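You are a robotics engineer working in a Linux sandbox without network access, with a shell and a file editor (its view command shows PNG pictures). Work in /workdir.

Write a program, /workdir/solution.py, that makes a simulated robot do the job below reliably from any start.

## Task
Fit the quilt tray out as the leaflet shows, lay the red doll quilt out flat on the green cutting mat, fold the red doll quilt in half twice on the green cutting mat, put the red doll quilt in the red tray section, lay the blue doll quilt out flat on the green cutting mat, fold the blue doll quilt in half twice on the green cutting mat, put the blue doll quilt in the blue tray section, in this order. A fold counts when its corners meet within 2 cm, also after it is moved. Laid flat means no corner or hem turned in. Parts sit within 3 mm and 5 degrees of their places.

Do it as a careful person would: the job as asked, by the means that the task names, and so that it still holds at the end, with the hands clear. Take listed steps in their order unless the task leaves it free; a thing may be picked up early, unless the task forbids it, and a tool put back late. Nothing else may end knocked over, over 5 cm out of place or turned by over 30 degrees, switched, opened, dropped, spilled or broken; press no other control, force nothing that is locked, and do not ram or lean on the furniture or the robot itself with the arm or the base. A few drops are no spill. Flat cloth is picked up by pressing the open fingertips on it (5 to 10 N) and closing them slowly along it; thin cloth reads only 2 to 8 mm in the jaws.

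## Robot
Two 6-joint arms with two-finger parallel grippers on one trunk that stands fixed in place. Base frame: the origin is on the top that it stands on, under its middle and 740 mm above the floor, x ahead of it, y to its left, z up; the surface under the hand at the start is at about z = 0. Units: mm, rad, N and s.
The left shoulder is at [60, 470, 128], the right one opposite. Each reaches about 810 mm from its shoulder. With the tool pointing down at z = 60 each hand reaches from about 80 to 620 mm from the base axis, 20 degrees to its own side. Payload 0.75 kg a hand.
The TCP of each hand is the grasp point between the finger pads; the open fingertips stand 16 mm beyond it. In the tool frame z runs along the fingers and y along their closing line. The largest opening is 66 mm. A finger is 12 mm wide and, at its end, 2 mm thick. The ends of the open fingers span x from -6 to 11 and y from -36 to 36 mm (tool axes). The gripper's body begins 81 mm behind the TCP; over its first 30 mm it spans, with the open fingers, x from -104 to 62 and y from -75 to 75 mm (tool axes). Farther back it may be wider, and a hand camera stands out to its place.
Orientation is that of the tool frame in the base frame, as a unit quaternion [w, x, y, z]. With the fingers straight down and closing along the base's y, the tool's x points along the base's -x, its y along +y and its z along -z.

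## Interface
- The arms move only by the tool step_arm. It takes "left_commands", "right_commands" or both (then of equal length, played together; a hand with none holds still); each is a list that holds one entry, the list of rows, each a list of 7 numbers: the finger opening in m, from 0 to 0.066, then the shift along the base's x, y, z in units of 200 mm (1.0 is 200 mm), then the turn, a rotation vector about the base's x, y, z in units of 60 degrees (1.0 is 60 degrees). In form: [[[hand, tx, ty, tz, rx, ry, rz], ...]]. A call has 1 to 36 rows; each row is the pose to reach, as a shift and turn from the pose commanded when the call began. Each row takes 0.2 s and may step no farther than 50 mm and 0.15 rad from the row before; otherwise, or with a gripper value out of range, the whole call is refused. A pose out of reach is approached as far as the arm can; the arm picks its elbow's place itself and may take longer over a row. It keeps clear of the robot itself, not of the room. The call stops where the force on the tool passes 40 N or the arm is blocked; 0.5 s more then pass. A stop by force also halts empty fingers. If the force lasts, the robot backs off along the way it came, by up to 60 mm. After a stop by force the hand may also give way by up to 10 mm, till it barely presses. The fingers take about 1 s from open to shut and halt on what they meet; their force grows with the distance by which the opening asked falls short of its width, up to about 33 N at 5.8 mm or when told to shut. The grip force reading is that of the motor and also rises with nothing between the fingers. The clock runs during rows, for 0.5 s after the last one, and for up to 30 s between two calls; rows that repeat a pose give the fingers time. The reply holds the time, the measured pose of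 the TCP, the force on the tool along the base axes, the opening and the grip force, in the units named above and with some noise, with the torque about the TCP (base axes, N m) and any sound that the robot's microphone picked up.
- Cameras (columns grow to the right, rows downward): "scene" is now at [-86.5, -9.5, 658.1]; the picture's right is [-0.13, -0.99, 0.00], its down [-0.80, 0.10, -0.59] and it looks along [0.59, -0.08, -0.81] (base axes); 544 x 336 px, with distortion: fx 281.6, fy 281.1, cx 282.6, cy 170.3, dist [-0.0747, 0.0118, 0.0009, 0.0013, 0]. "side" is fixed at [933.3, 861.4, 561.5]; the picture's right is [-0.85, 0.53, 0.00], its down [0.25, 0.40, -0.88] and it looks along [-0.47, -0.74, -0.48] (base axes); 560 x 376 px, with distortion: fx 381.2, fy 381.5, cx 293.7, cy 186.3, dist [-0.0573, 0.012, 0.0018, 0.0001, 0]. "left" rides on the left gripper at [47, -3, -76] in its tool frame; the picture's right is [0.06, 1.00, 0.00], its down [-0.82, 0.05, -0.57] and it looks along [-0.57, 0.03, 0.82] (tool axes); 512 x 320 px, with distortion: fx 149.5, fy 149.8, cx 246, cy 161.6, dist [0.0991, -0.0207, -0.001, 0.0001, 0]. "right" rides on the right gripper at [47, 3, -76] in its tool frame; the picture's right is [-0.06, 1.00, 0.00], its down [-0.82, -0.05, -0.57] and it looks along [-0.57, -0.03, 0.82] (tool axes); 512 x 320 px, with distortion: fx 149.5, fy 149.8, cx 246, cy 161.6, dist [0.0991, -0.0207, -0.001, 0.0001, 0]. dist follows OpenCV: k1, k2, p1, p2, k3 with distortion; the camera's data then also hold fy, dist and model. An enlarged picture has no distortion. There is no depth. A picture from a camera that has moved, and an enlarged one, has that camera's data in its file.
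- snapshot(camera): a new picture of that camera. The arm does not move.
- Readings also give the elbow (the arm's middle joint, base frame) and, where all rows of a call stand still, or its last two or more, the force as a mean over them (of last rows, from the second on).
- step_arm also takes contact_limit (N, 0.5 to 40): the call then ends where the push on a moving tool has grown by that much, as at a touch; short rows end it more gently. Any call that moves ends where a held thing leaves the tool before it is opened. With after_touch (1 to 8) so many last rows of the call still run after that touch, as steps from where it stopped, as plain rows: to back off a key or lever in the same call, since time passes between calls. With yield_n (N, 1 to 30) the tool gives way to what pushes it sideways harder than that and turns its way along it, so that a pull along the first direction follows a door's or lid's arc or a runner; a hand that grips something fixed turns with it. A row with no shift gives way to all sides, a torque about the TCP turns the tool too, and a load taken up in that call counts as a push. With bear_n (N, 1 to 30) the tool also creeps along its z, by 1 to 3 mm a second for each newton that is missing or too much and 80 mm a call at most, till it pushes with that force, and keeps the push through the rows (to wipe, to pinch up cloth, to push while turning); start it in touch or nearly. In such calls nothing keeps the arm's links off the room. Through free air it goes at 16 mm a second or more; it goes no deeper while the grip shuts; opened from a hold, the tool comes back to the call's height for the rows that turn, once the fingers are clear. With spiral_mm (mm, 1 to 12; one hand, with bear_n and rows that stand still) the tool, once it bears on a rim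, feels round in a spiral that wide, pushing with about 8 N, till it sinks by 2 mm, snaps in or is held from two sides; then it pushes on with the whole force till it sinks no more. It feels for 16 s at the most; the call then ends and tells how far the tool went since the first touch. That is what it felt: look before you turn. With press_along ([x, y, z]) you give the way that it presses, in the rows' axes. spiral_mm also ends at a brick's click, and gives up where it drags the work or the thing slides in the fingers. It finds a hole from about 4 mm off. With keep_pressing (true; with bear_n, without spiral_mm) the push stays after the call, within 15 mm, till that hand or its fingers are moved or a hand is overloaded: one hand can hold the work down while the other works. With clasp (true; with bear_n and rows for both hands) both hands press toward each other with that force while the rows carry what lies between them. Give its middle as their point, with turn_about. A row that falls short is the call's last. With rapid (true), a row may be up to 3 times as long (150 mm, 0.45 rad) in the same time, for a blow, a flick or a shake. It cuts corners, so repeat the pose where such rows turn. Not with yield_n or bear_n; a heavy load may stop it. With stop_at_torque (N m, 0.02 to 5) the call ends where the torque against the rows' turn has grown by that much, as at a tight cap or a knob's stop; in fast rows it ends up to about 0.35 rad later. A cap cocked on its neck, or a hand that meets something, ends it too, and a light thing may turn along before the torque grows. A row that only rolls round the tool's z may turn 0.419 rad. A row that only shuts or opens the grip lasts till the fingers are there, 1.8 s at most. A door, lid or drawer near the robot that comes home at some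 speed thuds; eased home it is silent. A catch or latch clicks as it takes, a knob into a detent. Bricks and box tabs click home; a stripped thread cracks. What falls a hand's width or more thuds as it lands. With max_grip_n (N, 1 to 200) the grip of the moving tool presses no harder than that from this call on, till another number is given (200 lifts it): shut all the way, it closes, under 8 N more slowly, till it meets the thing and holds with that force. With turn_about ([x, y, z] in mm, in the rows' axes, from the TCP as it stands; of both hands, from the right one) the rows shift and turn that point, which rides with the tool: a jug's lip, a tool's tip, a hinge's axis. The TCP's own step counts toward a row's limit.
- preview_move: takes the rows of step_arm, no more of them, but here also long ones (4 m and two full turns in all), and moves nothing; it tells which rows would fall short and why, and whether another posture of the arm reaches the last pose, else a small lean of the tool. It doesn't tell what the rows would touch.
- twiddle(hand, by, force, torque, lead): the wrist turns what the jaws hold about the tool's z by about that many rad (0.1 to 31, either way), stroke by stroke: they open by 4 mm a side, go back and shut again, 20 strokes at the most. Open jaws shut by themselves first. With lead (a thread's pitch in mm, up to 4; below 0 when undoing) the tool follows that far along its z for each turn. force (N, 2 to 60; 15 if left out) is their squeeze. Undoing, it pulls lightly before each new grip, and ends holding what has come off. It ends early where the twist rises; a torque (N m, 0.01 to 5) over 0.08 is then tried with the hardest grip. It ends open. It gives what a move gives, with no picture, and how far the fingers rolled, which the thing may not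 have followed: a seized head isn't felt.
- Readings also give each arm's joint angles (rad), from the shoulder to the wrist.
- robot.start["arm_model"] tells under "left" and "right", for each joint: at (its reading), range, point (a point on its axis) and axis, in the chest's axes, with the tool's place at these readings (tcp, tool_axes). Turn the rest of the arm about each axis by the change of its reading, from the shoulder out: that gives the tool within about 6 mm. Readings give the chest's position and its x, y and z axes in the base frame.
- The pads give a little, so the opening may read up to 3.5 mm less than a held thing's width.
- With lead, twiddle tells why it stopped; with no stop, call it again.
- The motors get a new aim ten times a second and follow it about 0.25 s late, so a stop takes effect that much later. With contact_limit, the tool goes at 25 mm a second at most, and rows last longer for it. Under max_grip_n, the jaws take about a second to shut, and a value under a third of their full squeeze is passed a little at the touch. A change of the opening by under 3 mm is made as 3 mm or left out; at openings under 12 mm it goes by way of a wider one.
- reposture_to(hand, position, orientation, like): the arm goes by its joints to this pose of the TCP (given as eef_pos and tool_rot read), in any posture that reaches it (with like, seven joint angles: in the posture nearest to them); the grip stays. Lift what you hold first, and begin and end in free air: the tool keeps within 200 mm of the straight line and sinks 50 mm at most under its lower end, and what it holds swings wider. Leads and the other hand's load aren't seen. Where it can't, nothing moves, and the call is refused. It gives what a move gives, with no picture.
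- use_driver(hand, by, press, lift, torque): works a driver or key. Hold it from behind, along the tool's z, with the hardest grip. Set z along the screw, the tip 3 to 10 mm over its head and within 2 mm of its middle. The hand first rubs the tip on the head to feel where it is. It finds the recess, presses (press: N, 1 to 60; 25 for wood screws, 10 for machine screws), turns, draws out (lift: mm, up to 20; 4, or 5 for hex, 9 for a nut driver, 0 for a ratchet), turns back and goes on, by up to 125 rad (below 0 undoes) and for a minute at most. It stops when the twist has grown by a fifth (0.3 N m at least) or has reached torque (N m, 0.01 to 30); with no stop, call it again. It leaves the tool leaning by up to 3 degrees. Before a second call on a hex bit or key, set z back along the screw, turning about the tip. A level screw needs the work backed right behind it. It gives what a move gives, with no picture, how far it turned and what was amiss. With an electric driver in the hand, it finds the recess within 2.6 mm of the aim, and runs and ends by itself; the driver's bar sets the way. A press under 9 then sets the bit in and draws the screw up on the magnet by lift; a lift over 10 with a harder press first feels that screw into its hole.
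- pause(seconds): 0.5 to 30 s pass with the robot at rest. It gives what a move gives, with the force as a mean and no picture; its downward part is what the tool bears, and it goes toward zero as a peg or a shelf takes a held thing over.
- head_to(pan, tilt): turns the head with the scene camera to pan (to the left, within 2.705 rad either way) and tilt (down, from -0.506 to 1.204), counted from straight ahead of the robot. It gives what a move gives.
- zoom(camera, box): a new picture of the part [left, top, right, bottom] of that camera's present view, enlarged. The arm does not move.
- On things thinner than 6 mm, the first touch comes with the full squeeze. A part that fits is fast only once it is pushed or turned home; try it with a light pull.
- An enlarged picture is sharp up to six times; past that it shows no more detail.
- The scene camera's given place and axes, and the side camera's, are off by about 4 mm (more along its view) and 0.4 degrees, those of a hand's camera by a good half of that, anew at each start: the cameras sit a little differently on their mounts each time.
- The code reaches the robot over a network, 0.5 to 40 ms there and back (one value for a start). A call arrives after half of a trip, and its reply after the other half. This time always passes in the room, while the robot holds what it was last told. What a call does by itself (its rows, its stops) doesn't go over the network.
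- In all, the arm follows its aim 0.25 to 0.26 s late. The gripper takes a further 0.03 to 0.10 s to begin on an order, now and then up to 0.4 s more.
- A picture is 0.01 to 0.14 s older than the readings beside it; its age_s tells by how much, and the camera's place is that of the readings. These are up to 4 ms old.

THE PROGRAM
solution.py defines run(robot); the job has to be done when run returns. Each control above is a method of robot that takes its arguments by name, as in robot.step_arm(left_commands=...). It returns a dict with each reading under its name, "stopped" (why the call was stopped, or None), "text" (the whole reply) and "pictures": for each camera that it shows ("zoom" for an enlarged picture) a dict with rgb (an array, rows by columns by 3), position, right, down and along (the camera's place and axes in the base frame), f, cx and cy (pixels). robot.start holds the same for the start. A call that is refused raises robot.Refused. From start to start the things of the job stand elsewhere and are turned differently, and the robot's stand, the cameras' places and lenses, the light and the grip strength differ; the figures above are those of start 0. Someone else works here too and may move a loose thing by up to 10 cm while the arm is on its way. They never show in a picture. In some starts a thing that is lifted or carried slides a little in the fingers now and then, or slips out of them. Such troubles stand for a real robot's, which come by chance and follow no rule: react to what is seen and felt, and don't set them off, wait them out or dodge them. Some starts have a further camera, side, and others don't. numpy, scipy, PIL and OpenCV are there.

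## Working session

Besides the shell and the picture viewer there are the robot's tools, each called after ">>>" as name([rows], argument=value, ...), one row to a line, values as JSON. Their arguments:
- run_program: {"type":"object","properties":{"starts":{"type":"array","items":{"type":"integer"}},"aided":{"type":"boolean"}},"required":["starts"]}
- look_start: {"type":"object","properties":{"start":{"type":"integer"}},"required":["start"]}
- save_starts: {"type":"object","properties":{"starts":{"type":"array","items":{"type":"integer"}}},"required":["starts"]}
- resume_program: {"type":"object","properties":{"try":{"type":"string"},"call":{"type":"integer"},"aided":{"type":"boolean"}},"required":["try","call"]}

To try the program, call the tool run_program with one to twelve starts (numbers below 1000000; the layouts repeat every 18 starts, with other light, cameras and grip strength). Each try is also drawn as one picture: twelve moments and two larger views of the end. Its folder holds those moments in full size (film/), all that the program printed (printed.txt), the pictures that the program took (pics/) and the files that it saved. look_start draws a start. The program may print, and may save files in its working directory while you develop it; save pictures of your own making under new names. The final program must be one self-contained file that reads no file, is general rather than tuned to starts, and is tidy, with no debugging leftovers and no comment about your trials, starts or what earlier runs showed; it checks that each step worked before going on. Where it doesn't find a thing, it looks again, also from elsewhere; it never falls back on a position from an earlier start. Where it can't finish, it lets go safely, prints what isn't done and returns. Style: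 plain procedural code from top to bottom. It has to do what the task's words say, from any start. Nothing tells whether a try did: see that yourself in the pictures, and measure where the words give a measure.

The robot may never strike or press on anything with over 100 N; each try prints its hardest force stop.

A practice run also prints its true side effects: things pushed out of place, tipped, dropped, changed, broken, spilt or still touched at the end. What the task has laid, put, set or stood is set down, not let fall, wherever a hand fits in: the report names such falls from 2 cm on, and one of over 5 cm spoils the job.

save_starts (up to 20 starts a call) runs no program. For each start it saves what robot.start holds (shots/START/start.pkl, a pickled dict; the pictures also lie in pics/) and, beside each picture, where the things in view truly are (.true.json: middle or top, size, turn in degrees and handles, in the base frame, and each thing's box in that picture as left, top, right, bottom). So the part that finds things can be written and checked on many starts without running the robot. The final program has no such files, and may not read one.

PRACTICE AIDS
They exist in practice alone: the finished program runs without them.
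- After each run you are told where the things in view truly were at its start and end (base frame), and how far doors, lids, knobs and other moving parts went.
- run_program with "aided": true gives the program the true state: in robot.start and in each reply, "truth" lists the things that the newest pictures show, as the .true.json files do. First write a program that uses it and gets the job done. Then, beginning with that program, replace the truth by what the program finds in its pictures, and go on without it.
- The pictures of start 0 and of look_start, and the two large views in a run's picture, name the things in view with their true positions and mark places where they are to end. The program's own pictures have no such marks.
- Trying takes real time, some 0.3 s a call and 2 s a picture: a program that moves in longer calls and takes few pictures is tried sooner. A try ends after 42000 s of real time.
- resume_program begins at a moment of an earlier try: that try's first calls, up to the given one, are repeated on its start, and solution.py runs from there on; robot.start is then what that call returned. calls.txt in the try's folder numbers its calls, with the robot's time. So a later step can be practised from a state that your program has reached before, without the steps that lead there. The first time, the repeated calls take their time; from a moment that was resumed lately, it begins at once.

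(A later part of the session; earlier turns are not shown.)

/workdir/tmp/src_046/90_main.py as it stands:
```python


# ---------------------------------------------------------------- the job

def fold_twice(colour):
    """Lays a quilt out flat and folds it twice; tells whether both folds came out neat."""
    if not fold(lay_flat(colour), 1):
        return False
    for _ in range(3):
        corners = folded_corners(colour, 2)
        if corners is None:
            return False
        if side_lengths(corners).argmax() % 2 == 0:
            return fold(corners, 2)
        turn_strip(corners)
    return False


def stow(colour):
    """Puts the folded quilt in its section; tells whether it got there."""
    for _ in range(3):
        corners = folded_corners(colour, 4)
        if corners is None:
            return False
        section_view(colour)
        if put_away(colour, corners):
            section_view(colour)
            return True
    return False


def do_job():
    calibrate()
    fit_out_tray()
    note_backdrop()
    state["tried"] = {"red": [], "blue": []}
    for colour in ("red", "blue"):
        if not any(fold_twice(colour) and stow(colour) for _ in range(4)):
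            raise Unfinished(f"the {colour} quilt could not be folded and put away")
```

```bash
cd /workdir && ls && wc -l src/*.py && cat src/00_head.py src/10_arm.py
```

```text
an1.py
an2.py
an3.py
an4.py
an5.py
an6.py
build.sh
cam.py
cols.py
cols2.py
dims.py
exp
fric.py
fric2.py
fric3.py
ik.py
kin.py
lag.py
lib.py
maps.py
matfit.py
mk.sh
mkresume.py
mont.py
pics
runs
shots
show.py
shows.py
solution.py
src
stages.py
start0
summ.py
tfit.py
tfit2.py
tips.py
tmp
var.sh
   78 src/00_head.py
  210 src/10_arm.py
  269 src/20_camera.py
  209 src/30_shapes.py
  314 src/40_fit.py
  128 src/50_see_cloth.py
  274 src/60_flatten.py
  180 src/70_fold.py
   31 src/90_main.py
 1693 total
"""Fits out the quilt tray, then flattens, folds and stows the two doll quilts.

Lengths are in mm and angles in rad. A hand's pose is the six numbers
(x, y, z of the fingertips, yaw, lean toward x, lean toward y). At yaw 0 the
fingers close along y and the hand's camera looks ahead, along x.
"""
import re

import cv2
import numpy as np
from scipy import ndimage
from scipy.spatial.transform import Rotation

HANDS = ("left", "right")
SIDE = {"left": 1.0, "right": -1.0}
SHOULDER = {hand: np.array([60.0, 470.0 * SIDE[hand], 128.0]) for hand in HANDS}
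PARK = {hand: np.array([250.0, 490.0 * SIDE[hand], 200.0, 0, 0, 0]) for hand in HANDS}
UPPER_ARM, FOREARM, WRIST_TO_TIP, TCP_TO_TIP = 306.0, 300.0, 216.0, 16.0
WRIST_REACH, FULL_REACH = 572.0, 590.0
JOINT_PLAY = np.array([1.8, 12.0, 6.0, 3.0, 2.5, 2.0]) / 1000
RUN_UP = np.array([18.0, 45.0, 40.0, 28.0, 28.0, 28.0]) / 1000
FINGERS_DOWN = np.diag([-1.0, 1.0, -1.0])
UP, DOWN = np.array([0.0, 0.0, 1.0]), [0, 0, -1]
WIDE_OPEN, THINNEST, FINGER_MIDDLE = 66.0, 0.8, 4.0

MAT_HALF, MAT_GRID = 190.0, 60.0
FLOOR, HOLDER_TOP, NOTCH, GROOVE = 6.0, 8.0, 44.0, 12.0
# Tones against the mat's, and their spread.
COLOURS = {"cedar": ((0.5, 0.78, -0.12), (0.13, 0.3, 0.3)), "lavender": ((0.83, 0, -0.08), (0.2, 0.2, 0.4)),
           "pale": ((0.2, 0.3, 0.25), (0.18, 0.3, 0.25)), "red": ((1.0, 0.95, -0.52), (0.2, 0.25, 0.5)),
           "blue": ((0.53, -0.39, -0.3), (0.15, 0.2, 0.5))}

state = {}


class Unfinished(Exception):
    """A step could not be completed."""


# ---------------------------------------------------------------- geometry

def unit(vector):
    return vector / max(np.linalg.norm(vector), 1e-9)


def heading(angle):
    return np.array([np.cos(angle), np.sin(angle)])


def bearing(vector):
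    return np.arctan2(vector[1], vector[0])


def wrap(angle, period=2 * np.pi):
    return (angle + period / 2) % period - period / 2


def spin(rotation_vector):
    return Rotation.from_rotvec(rotation_vector).as_matrix()


def spin_between(before, after):
    return Rotation.from_matrix(after @ before.T).as_rotvec()


def turned(points, angle):
    """Plane points turned about the origin."""
    return np.asarray(points) @ spin(angle * UP)[:2, :2].T


def at_height(points, z):
    points = np.asarray(points, float)[..., :2]
    return np.concatenate([points, np.broadcast_to(z, points.shape[:-1])[..., None]], -1)


def raised(pose, by):
    return pose + np.array([0, 0, by, 0, 0, 0])


# ---------------------------------------------------------------- arms

def call(name, **arguments):
    reply = getattr(state["robot"], name)(**arguments)
    state["readings"].update(reply)
    if not reply["stopped"] and "out of reach" in reply["text"]:
        return {**reply, "stopped": "out of reach"}
    return reply


def tool_axes(pose):
    return spin([pose[5], -pose[4], 0]) @ spin(pose[3] * UP) @ FINGERS_DOWN


def outward(hand, point):
    """The bearing of a point as seen from the hand's shoulder."""
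    return bearing(point[:2] - SHOULDER[hand][:2])


def pose_of(hand, tip, axes):
    lean = unit(axes[:2, 2]) * np.arccos(np.clip(-axes[2, 2], -1, 1))
    upright = spin([-lean[1], lean[0], 0]) @ axes @ FINGERS_DOWN
    middle = outward(hand, tip)
    return np.r_[tip, middle + wrap(bearing(upright[:, 0]) - middle), lean]


def wrist_distance(hand, pose):
    return np.linalg.norm(pose[:3] - WRIST_TO_TIP * tool_axes(pose)[:, 2] - SHOULDER[hand])


def reaching(hand, point, yaw, least_lean=0.0, level=False, reach=WRIST_REACH):
    """The pose at a point that leans outward no more than the reach needs.

    With level, it leans only so that both fingertips stay equally high.
    """
    away = heading(outward(hand, point))
    if level:
        away = heading(yaw) * np.sign(heading(yaw) @ away)
    for lean in np.arange(least_lean, 1.45, 0.02):
        pose = np.r_[point, yaw, away * lean]
        if wrist_distance(hand, pose) < reach:
            break
    return pose


def jacobian(hand, tip, axes):
    """How the fingertips shift and turn with each of the six joints."""
    shoulder = SHOULDER[hand]
    wrist = tip - WRIST_TO_TIP * axes[:, 2]
    line = unit(wrist - shoulder)
    length = np.clip(np.linalg.norm(wrist - shoulder), 100, 600)
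    across = unit(np.cross(UP, line))
    part = (length ** 2 + UPPER_ARM ** 2 - FOREARM ** 2) / (2 * length)
    elbow = shoulder + line * part + np.cross(line, across) * np.sqrt(UPPER_ARM ** 2 - part ** 2)
    fore = unit(wrist - elbow)
    joints = np.array([UP, across, across, fore, unit(np.cross(fore, axes[:, 2])), axes[:, 2]])
    pivots = np.array([shoulder, shoulder, elbow, wrist, wrist, tip])
    return np.vstack([np.cross(joints, tip - pivots).T, joints.T])


def error_terms(hand, tip, axes):
    """The pose error per unit of each joint, tool and base offset."""
    none, eye = np.zeros((3, 3)), np.eye(3)
    lever = np.cross(eye, tip - SHOULDER[hand]).T
    return np.hstack([0.03 * jacobian(hand, tip, axes),
                      np.block([[3 * axes, none], [none, 0.005 * axes]]),
                      np.block([[6 * eye, 0.012 * lever], [none, 0.012 * eye]])])


def pose_error(hand, tip, axes):
    return error_terms(hand, tip, axes) @ state["offsets"][hand] + np.r_[axes @ state["fingers"][hand], 0, 0, 0]


def read_tool(hand):
    """The fingertips' place and the tool's axes as the motors read them."""
    w, x, y, z = state["readings"][hand + "_tool_rot"]
    axes = Rotation.from_quat([x, y, z, w]).as_matrix()
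    return np.array(state["readings"][hand + "_eef_pos"]) + TCP_TO_TIP * axes[:, 2], axes


def true_tool(hand):
    tip, axes = read_tool(hand)
    error = pose_error(hand, tip, axes)
    return tip + error[:3], spin(error[3:]) @ axes


def where(hand):
    return pose_of(hand, *true_tool(hand))


def as_read(hand, pose):
    """What the motors will read when the hand truly is at a pose."""
    tip, axes = pose[:3], tool_axes(pose)
    for _ in range(2):
        error = pose_error(hand, tip, axes)
        tip, axes = pose[:3] - error[:3], spin(-error[3:]) @ tool_axes(pose)
    return tip, axes


def gap(hand):
    return state["readings"][hand + "_finger_gap"]


def joint_turns(joints, shift):
    weight = np.array([1, 1, 1, 200, 200, 200.0])
    return np.linalg.lstsq(joints * weight[:, None], shift * weight, rcond=1e-2)[0]


def rows_along(hand, poses, run_up=None):
    """The step_arm rows through poses, the first of which is the present one.

    A joint that changes direction is sent farther by its play. With run_up
    (a distance per pose), all joints come to the last pose the way they sink.
    """
    slack, sent, before = state["slack"][hand], [], None
    for index, pose in enumerate(poses):
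        tip, axes = as_read(hand, pose)
        joints, back = jacobian(hand, tip, axes), 0.0
        if before and run_up:
            slack = np.where(joint_turns(joints, np.r_[-UP, 0, 0, 0]) < -3e-4, -1.0, 1.0)
            back = run_up[index] * RUN_UP
        elif before:
            turns = joint_turns(joints, np.r_[tip - before[0], spin_between(before[1], axes)])
            slack = np.clip(slack + np.clip(turns / 4e-4, -1, 1), -1, 1)
        before = tip, axes
        extra = joints @ ((JOINT_PLAY - back) * slack)
        axes = spin(extra[3:]) @ axes
        sent.append((tip + extra[:3] - TCP_TO_TIP * axes[:, 2], axes))
    state["slack"][hand] = slack
    return [np.r_[state["opening"][hand] / 1000, (tcp - sent[0][0]) / 200,
                  spin_between(sent[0][1], axes) / (np.pi / 3)].tolist() for tcp, axes in sent[1:]]


def within_reach(hand, pose):
    """A pose, leaned farther outward if the arm is too short for it."""
    for _ in range(80):
        if wrist_distance(hand, pose) < FULL_REACH or np.hypot(*pose[4:]) > 1.55:
            break
        pose = pose + np.r_[0, 0, 0, 0, 0.02 * heading(outward(hand, pose))]
    return pose


def move(ways, step=34.0, rest=0, **options):
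    """Moves hands together, each through its pose or poses; tells why it was stopped, if it was."""
    ways = {hand: np.vstack([where(hand), [within_reach(hand, pose) for pose in np.atleast_2d(way)]])
            for hand, way in ways.items()}
    legs = np.array([np.diff(way, axis=0) for way in ways.values()])
    length = np.linalg.norm(legs[..., :3], axis=2) / step
    turn = (abs(legs[..., 3]) + np.linalg.norm(legs[..., 4:], axis=2)) / 0.11
    marks = np.r_[0, np.cumsum(np.maximum(length, turn).max(0) + 1e-6)]
    times = np.linspace(0, marks[-1], max(2, int(np.ceil(marks[-1]))) + 1)
    times = np.r_[times, [marks[-1]] * rest]
    poses = {hand: np.array([np.interp(times, marks, column) for column in way.T]).T
             for hand, way in ways.items()}
    for first in range(0, len(times) - 1, 36):
        commands = {hand + "_commands": [rows_along(hand, poses[hand][first:first + 37])] for hand in ways}
        stopped = call("step_arm", **commands, **options)["stopped"]
        if stopped and "left the tool" in stopped and all(gap(hand) > THINNEST for hand in ways):
            row = first + int(re.search(r"\d+", stopped).group())
            ahead = {hand: way[min(np.searchsorted(marks, times[row]), len(way) - 1):] for hand, way in ways.items()}
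            return move(ahead, step, rest, **options)
        if stopped:
            return stopped
    return None


def miss(hand, goal):
    """How far a hand is from a pose; height and turns count for less."""
    return np.linalg.norm((where(hand) - goal) * [1, 1, 0.3, 40, 40, 40])


def settle(goals, within=0.6, tries=3):
    """Brings hands in free air exactly to poses: they back off upward and creep in."""
    run_up = [0, 0.2, 0.6, 1, 1, 0.7, 0.45, 0.28, 0.16, 0.08, 0.03, 0]
    far = {hand: goal for hand, goal in goals.items() if miss(hand, goal) > 8}
    if far:
        move(far)
    for _ in range(tries):
        commands = {}
        for hand, goal in goals.items():
            poses = [*np.linspace(where(hand), goal, 4), *[goal] * 8]
            commands[hand + "_commands"] = [rows_along(hand, poses, run_up)]
        call("step_arm", **commands)
        goals = {hand: goal for hand, goal in goals.items() if miss(hand, goal) > within}
        if not goals:
            return


def hold_still(hands, rows=1, **options):
    commands = {hand + "_commands": [[[state["opening"][hand] / 1000] + [0.0] * 6] * rows] for hand in hands}
    return call("step_arm", **commands, **options)["stopped"]


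def grip(hands, opening, **options):
    for hand in hands:
        state["opening"][hand] = opening
    return hold_still(hands, **options)


def park(hands=HANDS):
    """Takes hands up and out to the sides, clear of the work and of the scene camera's view."""
    ways = {}
    for hand in hands:
        now = where(hand)
        if np.linalg.norm(now[:3] - PARK[hand][:3]) > 40:
            ways[hand] = [reaching(hand, at_height(now, max(now[2], 130)), now[3], np.hypot(*now[4:])), PARK[hand]]
    if ways:
        move(ways)
```

```bash
cd /workdir && cat src/50_see_cloth.py src/60_flatten.py
```

```text
# ---------------------------------------------------------------- seeing the quilts

CELL = 1.5
SHORT_SIDE, LONG_SIDE, LAYER = 275.0, 298.0, 7.0


def table_limits():
    return state["mat"][:2] + [-290, -340], state["mat"][:2] + [420, 580]


def table_cells():
    low, high = table_limits()
    return np.stack(np.meshgrid(np.arange(low[0], high[0], CELL), np.arange(low[1], high[1], CELL), indexing="ij"), -1)


def filled(points):
    """The table's cells inside the hull of plane points."""
    mask = np.zeros(table_cells().shape[:2], np.uint8)
    corners = np.round((points - table_limits()[0]) / CELL).astype(np.int32)[:, ::-1]
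    return cv2.fillConvexPoly(mask, cv2.convexHull(np.ascontiguousarray(corners)), 1) > 0


def fabrics(camera):
    """The table's tones, where they may be fabric of any kind, and where surely red or blue fabric."""
    smooth = cv2.GaussianBlur(from_above(camera, *table_limits(), 0.0, CELL).astype(np.float32), (0, 0), 0.8)
    tone = tones(smooth) - camera["mat colour"]
    magenta, warm, bright = np.moveaxis(tone, -1, 0)
    red = (magenta > 0.65) & (warm > 0.55)
    blue = (magenta > 0.3) & (warm < -0.05) & (bright > -1.3)
    cream = (magenta > 0.15) & (warm - 0.6 * bright < 0.3) & (bright > -0.5)
    covered = (magenta > 0.27) & (bright > -0.9) & (abs(on_mat(table_cells())).max(-1) < MAT_HALF - 5)
    return tone, red | blue | cream | covered, {"red": red, "blue": blue}


def quilt_mask(camera, colour):
    """The table's cells behind a quilt; whatever looks as it did in the backdrop is left out."""
    tone, fabric, dyed = fabrics(camera)
    if "fixtures" in state:
        fabric &= ~(state["fixtures"] & (abs(tone - state["backdrop"]).max(-1) < 0.2))
    tray = extent(TRAY, state["tray"], 4)
    fabric &= ~filled(on_plane(camera["position"], tray - camera["position"]))
    fabric = ndimage.binary_opening(ndimage.binary_closing(fabric, iterations=2), iterations=3) & fabric
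    dyed = {name: ndimage.binary_opening(mask & fabric, iterations=2) for name, mask in dyed.items()}
    away = {name: ndimage.distance_transform_edt(~mask) * CELL if mask.any() else np.inf for name, mask in dyed.items()}
    own = fabric & (away[colour] <= np.minimum(np.minimum(away["red"], away["blue"]), 70))
    labels, count = ndimage.label(ndimage.binary_fill_holes(ndimage.binary_closing(own, iterations=3)))
    votes = np.bincount(labels[dyed[colour]], minlength=count + 1)
    votes[0] = votes[labels[-8]] = 0
    return (labels == np.argmax(votes)) & (votes.max() * CELL ** 2 > 1500)


def table_view():
    return zoom("scene", at_height(np.array(np.meshgrid(*np.transpose(table_limits()))).T.reshape(-1, 2), 0.0))


def note_backdrop():
    """Records what on the table looks like fabric, but is no quilt."""
    camera = table_view()
    state["backdrop"], fabric, _ = fabrics(camera)
    quilts = ndimage.binary_dilation(quilt_mask(camera, "red") | quilt_mask(camera, "blue"), iterations=3)
    state["fixtures"] = ndimage.binary_dilation(fabric & ~quilts, iterations=3) & ~quilts


def outline_of(camera, mask, thickness):
    """The outline of a slab that hides those cells: anticlockwise, in steps of 2 mm."""
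    shrink = 1 - thickness / camera["position"][2]
    foot = (camera["position"][:2] - table_limits()[0]) / CELL * (1 - shrink)
    top = cv2.warpAffine(mask.astype(np.float32), np.c_[np.eye(2) * shrink, foot[::-1]], mask.shape[::-1]) > 0.5
    contours, _ = cv2.findContours((mask & top).astype(np.uint8), cv2.RETR_EXTERNAL, cv2.CHAIN_APPROX_NONE)
    points = max(contours, key=len)[:, 0, ::-1] * CELL + table_limits()[0]
    points = ndimage.gaussian_filter1d(points, 1.0, axis=0, mode="wrap")
    points = points if cv2.contourArea(points.astype(np.float32), oriented=True) > 0 else points[::-1]
    way = np.r_[0, np.cumsum(np.linalg.norm(np.diff(points, axis=0), axis=1))]
    return np.stack([np.interp(np.arange(0, way[-1], 2.0), way, column) for column in points.T], 1)


def quilt_outline(colour, thickness=LAYER):
    """Looks for a quilt on the mat, then all over the table; gives its outline, or None."""
    park()
    view = square_around(state["mat"] + [-10, 25, 0], MAT_HALF + 45)
    camera = zoom("scene", view)
    mask = quilt_mask(camera, colour)
    if not mask.any() or (ndimage.binary_dilation(mask, iterations=3) & ~filled(view[:, :2])).any():
        camera = table_view()
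        mask = quilt_mask(camera, colour)
    state["last seen"] = colour, mask, fabrics(camera)[2][colour]
    return outline_of(camera, mask, thickness) if mask.any() else None


def quilt_has_moved():
    """Whether the quilt that was last looked at shows somewhere else now; the hands may hide some of it."""
    colour, mask, dyed = state["last seen"]
    camera = zoom("scene", square_around(table_cells()[mask].mean(0), 230))
    known = ndimage.binary_dilation(mask | dyed | state["fixtures"], iterations=5)
    new = ndimage.binary_opening(quilt_mask(camera, colour) & fabrics(camera)[2][colour] & ~known, iterations=2)
    return new.sum() * CELL ** 2 > 400


def line_through(points):
    """A point on the straight line that fits points, and its direction, which is theirs."""
    fit = cv2.fitLine(points.astype(np.float32), cv2.DIST_HUBER, 1.0, 0.01, 0.01)[:, 0].astype(float)
    return fit[2:], fit[:2] * np.sign(fit[:2] @ (points[-1] - points[0]))


def crossing(first, second):
    return first[0] + first[1] * np.linalg.lstsq(np.c_[first[1], -second[1]], second[0] - first[0], rcond=None)[0][0]


def four_corners(outline):
    """The corners of the four-sided figure that fits an outline, anticlockwise from the near right one."""
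    middle, _, angle = cv2.minAreaRect(outline.astype(np.float32))
    own = turned(outline - middle, -wrap(np.radians(angle), np.pi / 2))
    ends = [np.argmax(own @ way) for way in ((-1, -1), (1, -1), (1, 1), (-1, 1))]
    sides = [np.roll(outline, -start, 0)[:max((end - start) % len(outline), 12)] for start, end in loop(ends)]
    lines = [line_through(side[len(side) // 12:-(len(side) // 12)]) for side in sides]
    return np.array([crossing(lines[index - 1], lines[index]) for index in range(4)])


def side_lengths(corners):
    return np.linalg.norm(np.roll(corners, -1, 0) - corners, axis=1)


def roughness(outline, corners):
    """How far an outline and a figure's sides part at the most."""
    sides = np.vstack([np.linspace(start, end, 150) for start, end in loop(list(corners))])
    apart = np.linalg.norm(outline[:, None] - sides, axis=2)
    return max(apart.min(0).max(), apart.min(1).max())

# ---------------------------------------------------------------- holding cloth

BITE, INSET = 26.0, 20.0
GRIPPER_BODY = np.array([(x, y, z) for x in (-104, 62) for y in (-75, 75) for z in (-97, -140)], float)


def biting(pose, inward, opening, rise):
    """The pose whose inner fingertip is at a pose's place, and higher than the outer one by a rise."""
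    lean = np.arcsin(rise / max(opening, 11 + 1.3 * rise))
    return pose + np.r_[-inward * opening / 2 * np.cos(lean), opening / 2 * np.sin(lean), 0, inward * lean]


def press_on(poses, force, check=True):
    """Brings hands down on a quilt and presses; with check, only if the quilt is still where it was seen."""
    move({hand: [raised(where(hand), max(0, 100 - where(hand)[2])), raised(pose, 100), raised(pose, 35)]
          for hand, pose in poses.items()})
    if check and quilt_has_moved():
        return False
    move({hand: raised(pose, 9) for hand, pose in poses.items()}, step=12, rest=1)
    hold_still(poses, rows=7, bear_n=force, press_along=DOWN)
    return True


def shut_along(ways, openings):
    """Shuts the fingers through openings while the hands go through as many poses."""
    commands = {hand + "_commands": [[[width / 1000, *row[1:]] for width, row in zip(openings[1:], rows_along(hand, way))]]
                for hand, way in ways.items()}
    state["opening"].update({hand: 0.0 for hand in ways})
    if call("step_arm", **commands)["stopped"] or max(gap(hand) for hand in ways) > 18:
        hold_still(ways)


def press_open(grasps, opening, rise, force):
    """Presses the open fingertips on cloth; tells whether it was still there.

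    A grasp is the pose of the shut fingers and the way into the cloth. The finger on that
    side will stay in its place; with no such way, both fingers move.
    """
    starts = {hand: biting(*grasp, opening, rise) for hand, grasp in grasps.items()}
    state["opening"].update({hand: opening for hand in grasps})
    there = press_on(starts, force)
    state["landed"] = {hand: where(hand) - starts[hand] for hand in grasps}
    return there


def close_on(grasps, opening, rise):
    openings = np.r_[np.linspace(opening, 0, int(opening / 6) + 1), 0]
    shut_along({hand: [biting(*grasp, width, rise) + state["landed"][hand] for width in openings]
                for hand, grasp in grasps.items()}, openings)


def pinch(grasps, opening, press=5.0):
    """Picks flat cloth up; gives the hands that hold some."""
    if not press_open(grasps, opening, 0.0, press):
        return []
    close_on(grasps, opening, 0.0)
    return holding(grasps)


def holding(hands):
    return [hand for hand in hands if gap(hand) > THINNEST]


def let_go(hands, opening=24.0):
    """Opens the fingers a little and draws them out backward."""
    grip(hands, opening, rows=2)
    move({hand: where(hand) - np.r_[60 * tool_axes(where(hand))[:, 2], 0, 0, 0] for hand in hands}, step=15)


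def beside(hand, tip, other):
    """A grasp pose that closes about square to the line to the other hand and keeps clear of it; or None."""
    line = bearing(other - tip)
    line = outward(hand, tip) + wrap(line - outward(hand, tip))
    choices = [(lean, twist) for lean in np.arange(0, 0.8, 0.04) for twist in np.arange(-0.75, 0.8, 0.15)]
    for lean, twist in sorted(choices, key=lambda choice: choice[0] + 2 * abs(choice[1])):
        pose = np.r_[tip, 0, line + twist, heading(line + twist) * lean]
        bulk = ((GRIPPER_BODY @ tool_axes(pose).T)[:, :2] @ heading(line)).max()
        if wrist_distance(hand, pose) < WRIST_REACH and bulk < np.linalg.norm(other - tip) / 2 - 12:
            return pose
    return None


def hem_grasps(left, right, inward):
    """The two hands' grasps at the ends of a hem, or None where they can't get there."""
    along = unit(left - right)
    tips = {"left": left - INSET * along + BITE * inward, "right": right + INSET * along + BITE * inward}
    grasps = {}
    for hand, other in zip(HANDS, HANDS[::-1]):
        pose = beside(hand, tips[hand], tips[other])
        if pose is None:
            return None
        closing = heading(pose[3] + np.pi / 2)
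        grasps[hand] = pose, closing * np.sign(closing @ inward)
    return grasps


def facing(left, right, height, tilt=0.0):
    """The poses of hands that hold a hem between two points; tilt leans them away from the robot."""
    line, poses = bearing(left - right), {}
    inward = np.clip((245 - np.linalg.norm(left - right)) / 230, 0, 0.75)
    for hand, tip, yaw in (("left", left, line - np.pi), ("right", right, line)):
        poses[hand] = np.r_[tip, height, yaw, heading(yaw) * inward + tilt * heading(line - np.pi / 2)]
    return poses


def carry(stations, **options):
    return move({hand: [poses[hand] for poses in stations] for hand in HANDS}, **options)


def span():
    return np.linalg.norm(where("left")[:3] - where("right")[:3])


# ---------------------------------------------------------------- laying a quilt out flat

def stretch():
    """Takes the hands apart until the hem between them is straight."""
    widest = LONG_SIDE - 2 * INSET
    while span() < widest - 6:
        before, along = span(), np.r_[unit(where("left")[:3] - where("right")[:3]), 0, 0, 0]
        stride = min(10, (widest - before) / 2)
        stopped = move({hand: where(hand) + SIDE[hand] * stride * along for hand in HANDS}, step=5)
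        if stopped or span() - before < 0.9 * stride:
            move({hand: where(hand) - SIDE[hand] * 6 * along for hand in HANDS}, step=5)
            return


def lay_by_hem(grasps):
    """Hangs a quilt from both hands and draws it out on the mat toward the robot."""
    held = pinch(grasps, BITE + 12)
    move({hand: raised(where(hand), 70) for hand in HANDS}, step=20)
    held = holding(held)
    if len(held) < 2:
        let_go([hand for hand in HANDS if hand not in held], WIDE_OPEN)
        if held:
            park([hand for hand in HANDS if hand not in held])
            draw_out(held[0])
        return
    mat_x, middle = state["mat"][0], state["mat"][1] + 28

    def station(x, z, tilt=0.4):
        return facing(np.array([x, middle + width / 2]), np.array([x, middle - width / 2]), z, tilt)

    width = min(span(), LONG_SIDE - 2 * INSET)
    carry([station(mat_x + 50, 250, 0.2), station(mat_x + 110, 330)])
    stretch()
    width = min(span(), LONG_SIDE - 2 * INSET)
    far = mat_x + 165
    if width > SHORT_SIDE - 2 * INSET - 14:
        depth = SHORT_SIDE if width > (SHORT_SIDE + LONG_SIDE) / 2 - 2 * INSET else LONG_SIDE
        drop, near = depth - BITE - 2, mat_x - 162 + BITE
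        carry([station(far, drop + 25)], rest=3)
        way = [(far, drop + 18), (far - 40, drop - 8), (far - 110, drop - 30)]
    else:
        drop, near = SHORT_SIDE - BITE, mat_x - MAT_HALF
        carry([station(far, 350)], rest=3)
        way = [(far - 55, drop), (far - 130, drop - 30)]
    way += [(far + share * (near - far), z) for share, z in ((0.63, 0.72 * drop), (0.85, 0.4 * drop), (0.96, 30), (1, 12))]
    carry([station(x, z) for x, z in way], step=25, rest=1)
    state["let go at"] = np.array([near, middle])
    let_go(HANDS)


def draw_out(hand):
    """Hangs a quilt from one hand and draws it out slantwise, so that a corner trails."""
    far, near = ((110, -45), (-190, 240)) if hand == "left" else ((110, 70), (-190, -60))
    far, near = state["mat"][:2] + far, state["mat"][:2] + near
    yaw = where(hand)[3] + outward(hand, far) - outward(hand, where(hand))
    lifted = reaching(hand, at_height(where(hand), 240), where(hand)[3])
    move({hand: [lifted, reaching(hand, at_height(far, 395), yaw, 0.5, reach=FULL_REACH)]}, rest=3)
    way = ((0.1, 350), (0.3, 290), (0.6, 200), (0.85, 100), (0.96, 35), (1, 14))
    move({hand: [reaching(hand, at_height(far + share * (near - far), z), yaw, 0.45, reach=FULL_REACH)
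                 for share, z in way]}, step=28, rest=1)
    state["let go at"] = near
    let_go([hand], 40.0)


def outline_tips(outline):
    """The outline's sharp outer corners: their indices, and for every point how square it turns there."""
    before, after = outline - np.roll(outline, 14, 0), np.roll(outline, -14, 0) - outline
    turn = wrap(np.arctan2(*after.T[::-1]) - np.arctan2(*before.T[::-1]))
    tips = np.flatnonzero((turn > 0.7) & (turn == ndimage.maximum_filter1d(turn, 25, mode="wrap")))
    return tips, np.exp(-((turn - 1.5) / 0.5) ** 2)


def hem_end(outline, tips, start, way):
    """Where the outline, followed from a tip, meets the next tip or stops being about straight."""
    order = (start + way * np.arange(min(len(outline) // 2, 175))) % len(outline)
    points, end = outline[order], start
    for count in range(15, len(order)):
        normal = turned(unit(points[count] - points[2]), np.pi / 2)
        if abs((points[2:count] - points[2]) @ normal).max() < 4 + 0.09 * count:
            end = order[count]
            if end in tips:
                break
    return end


def freshness(colour, point):
    """Low near the places where the quilt was last held or where a grasp has come to nothing."""
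    tried = sum(np.exp(-(np.linalg.norm(point - place) / 40) ** 2) for place in state["tried"][colour])
    return np.linalg.norm(point - state.get("let go at", point)) / 300 - 0.6 * tried


def best_hem(colour, outline):
    """The grasps for the likeliest hem that runs from a true corner, roughly across the robot; or None."""
    tips, square = outline_tips(outline)
    best = (-np.inf, None)
    for tip in tips[square[tips] > 0.3]:
        for way in (1, -1):
            end = hem_end(outline, tips, tip, way)
            chord = (outline[end] - outline[tip]) * way
            length = np.linalg.norm(chord)
            if not 150 < length < LONG_SIDE + 20 or abs(chord[1]) < 0.55 * length:
                continue
            left, right = sorted((outline[tip], outline[end]), key=lambda point: -point[1])
            grasps = hem_grasps(left, right, turned(unit(chord), np.pi / 2))
            score = length / 200 + 0.5 * (square[tip] + square[end]) + 2 * freshness(colour, (left + right) / 2)
            if grasps and score > best[0]:
                best = (score, grasps)
    return best[1]


def lay_by_corner(colour, outline):
    """Picks a quilt up by its likeliest corner and draws it out."""
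    tips, square = outline_tips(outline)
    choices = []
    for index in [*tips, *range(0, len(outline), 25)]:
        around = outline[(index + np.array([-14, 14])) % len(outline)]
        point = outline[index] + 28 * turned(unit(around[1] - around[0]), np.pi / 2)
        for hand in HANDS:
            pose = reaching(hand, at_height(point, 0), outward(hand, point))
            score = square[index] + freshness(colour, point) - np.hypot(*pose[4:]) + 0.3 * SIDE[hand] - point[0] / 600
            choices.append((score, hand, pose))
    _, hand, pose = max(choices, key=lambda choice: choice[0])
    state["tried"][colour].append(pose[:2])
    if pinch({hand: (pose, np.zeros(2))}, 48.0, press=6.0):
        move({hand: raised(where(hand), 70)}, step=20)
    if holding([hand]):
        draw_out(hand)
    else:
        let_go([hand], WIDE_OPEN)


def flat_corners(outline):
    """The corners of a quilt that lies flat, or None."""
    corners = four_corners(outline)
    sides = np.sort(side_lengths(corners).reshape(2, 2).min(0))
    flat = sides[0] > SHORT_SIDE - 7 and sides[1] > LONG_SIDE - 8 and roughness(outline, corners) < 9
    return corners if flat else None


def well_placed(corners):
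    """Whether a flat quilt lies all on the mat, about square to it and near enough to be folded."""
    own = on_mat(corners)
    return abs(own).max() < MAT_HALF - 2 and own[:, 0].mean() < 5 and abs(own[1, 0] - own[2, 0]) < 45


def lay_flat(colour):
    """Lays a quilt out flat and square on the mat; gives its corners."""
    for _ in range(14):
        outline = quilt_outline(colour)
        if outline is None:
            raise Unfinished(f"the {colour} quilt was not found")
        corners = flat_corners(outline)
        if corners is not None and well_placed(corners):
            return corners
        grasps = best_hem(colour, outline)
        if grasps:
            lay_by_hem(grasps)
        else:
            lay_by_corner(colour, outline)
    raise Unfinished(f"the {colour} quilt could not be laid flat")
```

```bash
cd /workdir && cat src/70_fold.py src/90_main.py
```

```text
# ---------------------------------------------------------------- folding

# The way over of a half: share of the way, height as a share of it; for a page also the hands' turn and lean.
ARC = ((0.03, 0.09, 0.35, 0.6), (0.12, 0.22, 0.8, 0.95), (0.3, 0.35, 1.35, 1.1), (0.5, 0.39, 1.85, 1.0),
       (0.7, 0.33, 2.3, 0.8), (0.88, 0.19, 2.75, 0.62), (0.97, 0.08, 3.03, 0.54), (1, 0, np.pi, 0.5))
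PAGE = {"bite": 28.0, "rise": 0.0, "press": 7.0, "inset": 24.0, "beyond": 3.0, "pull": 5.0}
END = {"bite": 25.0, "rise": 10.0, "press": 4.5, "inset": 60.0, "short": 28.0, "tilt": 0.35}
STRIP_BEARING = 0.61


def axes_of(corners):
    """The ways from a quilt's near edge to its far one, and from its right edge to its left one."""
    near_right, far_right, far_left, near_left = corners
    away = unit(far_right + far_left - near_right - near_left)
    return away, turned(away, np.pi / 2)


def lay_over(ways):
    """Takes hands that hold cloth along ways, slowly at the end, and lets go; tells whether they kept hold."""
    stopped = len(holding(ways)) < len(ways) or move({hand: [*way[:-1], raised(way[-1], 9)] for hand, way in ways.items()}, step=20)
    if not stopped:
        move({hand: way[-1] for hand, way in ways.items()}, step=4, rest=1)
    kept = not stopped and len(holding(ways)) == len(ways)
    let_go(list(ways), 28.0)
    return kept


def fold_like_page(corners):
    """Takes a flat quilt by its sides at the far corners and turns that half over toward the robot."""
    (away, leftward), ways = axes_of(corners), {}
    far, near = dict(zip(HANDS, corners[[2, 1]])), dict(zip(HANDS, corners[[3, 0]]))
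    inward = {hand: -SIDE[hand] * leftward for hand in HANDS}
    grasps = {hand: (np.r_[far[hand] + PAGE["bite"] * inward[hand] - PAGE["inset"] * away, 0, bearing(away), 0, 0], inward[hand])
              for hand in HANDS}
    if not press_open(grasps, PAGE["bite"] + 12, PAGE["rise"], PAGE["press"]):
        return False
    close_on(grasps, PAGE["bite"] + 12, PAGE["rise"])
    for hand in HANDS:
        start, off = where(hand)[:3], state["landed"][hand][:2]
        end = at_height(near[hand] + (PAGE["bite"] - PAGE["pull"]) * inward[hand] + off
                        + (PAGE["inset"] - PAGE["beyond"] - 2 * off @ away) * away, 14.0)
        ways[hand] = [np.r_[start + share * (end - start) + height * np.linalg.norm(end - start) * UP,
                            bearing(away) - SIDE[hand] * turn, lean * inward[hand]] for share, height, turn, lean in ARC]
    return lay_over(ways)


def tilted(point, away, tilt, reach=WRIST_REACH):
    """The left hand's pose that closes along a way and tilts along it; it leans aside as its reach needs."""
    for aside in np.arange(0, 0.9, 0.03):
        pose = np.r_[point, bearing(away) - np.pi / 2, tilt * away + aside * turned(away, -np.pi / 2)]
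        if wrist_distance("left", pose) < reach:
            break
    return pose


def fold_by_end(corners):
    """Scoops up the far end of the once folded quilt and lays it on the near end."""
    away, leftward = axes_of(corners)
    tip = corners[2] - END["inset"] * leftward - END["bite"] * away
    scoop = tilted(at_height(tip, 0), away, -0.45)
    grasps = {"left": (scoop + np.r_[0, 0, 0, 0, 0.45 * away], -away)}
    if not press_open(grasps, END["bite"] + 15, END["rise"], END["press"]):
        return False
    close_on(grasps, END["bite"] + 15, END["rise"])
    start, off = where("left")[:3], state["landed"]["left"][:2]
    end = at_height(corners[3] - END["inset"] * leftward + off + (END["short"] - 2 * off @ away) * away, 27.0)
    return lay_over({"left": [tilted(start + share * (end - start) + height * np.linalg.norm(end - start) * UP, away,
                                     np.interp(share, (0, 0.3, 1), (-0.45, 0, END["tilt"]))) for share, height, _, _ in ARC]})


def slide(points, yaw, height, middle, goal, turn):
    """Presses hands on a quilt at points and slides it over the mat: its middle to a goal, turning on the way."""
    def poses(share, heights):
        return {hand: reaching(hand, at_height(middle + share * (goal - middle) + turned(point - middle, share * turn),
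                                               heights[hand]), yaw + share * turn, reach=578)
                for hand, point in points.items()}

    state["opening"].update({hand: 80.0 / len(points) - 20 * (len(points) == 1) for hand in points})
    if press_on(poses(0, {hand: height for hand in points}), 4.0):
        stations = [poses(share, {hand: where(hand)[2] for hand in points}) for share in np.linspace(0, 1, 9)[1:]]
        move({hand: [poses[hand] for poses in stations] for hand in points}, step=12, rest=1, bear_n=4.0, press_along=DOWN)
        move({hand: raised(where(hand), 50) for hand in points}, step=15)


def turn_strip(corners):
    """Turns the once folded quilt so that the left hand reaches both its ends well."""
    away, leftward = axes_of(corners)
    points = {"left": corners[3] - 55 * leftward + 42 * away, "right": corners[0] + 55 * leftward + 65 * away}
    slide(points, bearing(leftward), 8.0, corners.mean(0), state["mat"][:2] + [-22, 46], STRIP_BEARING - bearing(leftward))


def folded_corners(colour, layers, away=0.0):
    """The corners of a neatly folded quilt's outline, or None; from the first to the second is about that bearing."""
    outline = quilt_outline(colour, 8 + 4 * layers)
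    if outline is None:
        return None
    corners = turned(four_corners(turned(outline, -away)), away)
    depth, width = side_lengths(corners).reshape(2, 2).mean(0)
    least, most = (SHORT_SIDE - 12, LONG_SIDE + 24) if layers == 2 else (125, 178)
    neat = 118 < min(depth, width) < 168 and least < max(depth, width) < most and roughness(outline, corners) < 18
    return corners if neat else None


# ---------------------------------------------------------------- putting a quilt away

SECTION = {"red": -102.0, "blue": 102.0}
SHOVEL = {"lean": 1.03, "depth": 40.0, "held down at": 86.0, "shut lean": 0.85}
# The way in over the tray's left wall: distance from the tray's middle line, height and lean.
WAY_IN = ((137, 240, 0.5), (124, 178, 0.5), (92, 150, 0.55), (58, 118, 0.6), (27, 82, 0.6), (0, 50, 0.58),
          (-24, 30, 0.55), (-38, 22, 0.52))


def turn_to_right_hand(corners):
    """Slides the twice folded quilt so that its open end faces right, with room there for the right hand."""
    away, middle = axes_of(corners)[0], corners.mean(0)
    slide({"left": middle}, bearing(-away), 22.0, middle, state["mat"][:2] + [-70, 100], np.pi / 2 - bearing(away))


def shovelling(tip, inward, opening, lean):
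    """The pose whose lower fingertip is at a point, with the hand leaning along its closing line."""
    return np.r_[tip + opening / 2 * np.r_[inward * np.cos(lean), np.sin(lean)], bearing(inward) - np.pi / 2, inward * lean]


def shovel(edge, inward):
    """Slides the right hand's lower finger under an edge that is held down, and shuts the fingers on it."""
    state["opening"]["right"] = WIDE_OPEN
    start = shovelling(at_height(edge - 14 * inward, -4), inward, WIDE_OPEN, SHOVEL["lean"])
    press_on({"right": start}, 1.5, check=False)
    tip = at_height(edge + SHOVEL["depth"] * inward, where("right")[2] - start[2] - 4)
    goal = shovelling(tip, inward, WIDE_OPEN, SHOVEL["lean"])
    for _ in range(3):
        short = (goal - where("right"))[:2] @ inward
        if short > 3:
            move({"right": where("right") + np.r_[short * inward, 0, 0, 0, 0]}, step=4, rest=1)
    lag, openings = where("right") - goal, np.r_[np.linspace(WIDE_OPEN, 0, 12), 0]
    shut_along({"right": [lag + shovelling(tip + (WIDE_OPEN - opening) / 11 * UP, inward, opening,
                                           np.interp(opening, (0, WIDE_OPEN), (SHOVEL["shut lean"], SHOVEL["lean"])))
                          for opening in openings]}, openings)


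def clamp_open_end(corners):
    """Holds the folded quilt down with the left hand and takes all its layers with the right one."""
    away, _ = axes_of(corners)
    edge = corners[[0, 3]].mean(0)
    state["opening"]["left"] = 40.0
    if not press_on({"left": np.r_[edge + SHOVEL["held down at"] * away, 24, bearing(-away), -0.35 * away]}, 4.0):
        return False
    shovel(edge, away)
    move({"left": raised(where("left"), 60)}, step=15)
    park(["left"])
    return bool(holding(["right"]))


def section_view(colour):
    park()
    return zoom("scene", square_around(placed(state["tray"], [SECTION[colour], 0, 0]), 150, 25.0))


def put_away(colour, corners):
    """Lifts a folded quilt by its open end and draws it into its section."""
    away, leftward = axes_of(corners)
    if clamp_open_end(corners):
        now = where("right")
        along = SECTION[colour] - (now[:2] - corners.mean(0)) @ leftward
        move({"right": [np.r_[now[:2] + ahead * away, z, now[3], lean * away]
                        for ahead, z, lean in ((5, 40, 0.8), (20, 100, 0.6), (30, 160, 0.5), (10, 240, 0.5))]}, step=20)
    for _ in range(4):
        if not holding(["right"]):
            let_go(["right"], WIDE_OPEN)
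            return False
        find_tray()
        tray = state["tray"]
        way = [np.r_[placed(tray, [along, across, z]), yaw_of(tray), lean * tray[:2, 1]] for across, z, lean in WAY_IN]
        if miss("right", way[0]) < 12:
            break
        move({"right": way[0]}, step=20, rest=3)
    move({"right": way[1:]}, step=14, rest=1)
    let_go(["right"], 30.0)
    return True


# ---------------------------------------------------------------- the job

def fold_and_stow(colour):
    """Lays a quilt out flat, folds it twice and puts it away; tells whether every step came out well."""
    if not fold_like_page(lay_flat(colour)) or (corners := folded_corners(colour, 2)) is None:
        return False
    turn_strip(corners)
    if (corners := folded_corners(colour, 2, STRIP_BEARING)) is None or not fold_by_end(corners):
        return False
    if (corners := folded_corners(colour, 4, STRIP_BEARING)) is None:
        return False
    turn_to_right_hand(corners)
    if (corners := folded_corners(colour, 4, np.pi / 2)) is None:
        return False
    section_view(colour)
    if not put_away(colour, corners):
        return False
    section_view(colour)
    return True


def do_job():
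    calibrate()
    fit_out_tray()
    note_backdrop()
    state["tried"] = {"red": [], "blue": []}
    for colour in ("red", "blue"):
        if not any(fold_and_stow(colour) for _ in range(4)):
            raise Unfinished(f"the {colour} quilt could not be folded and put away")
```

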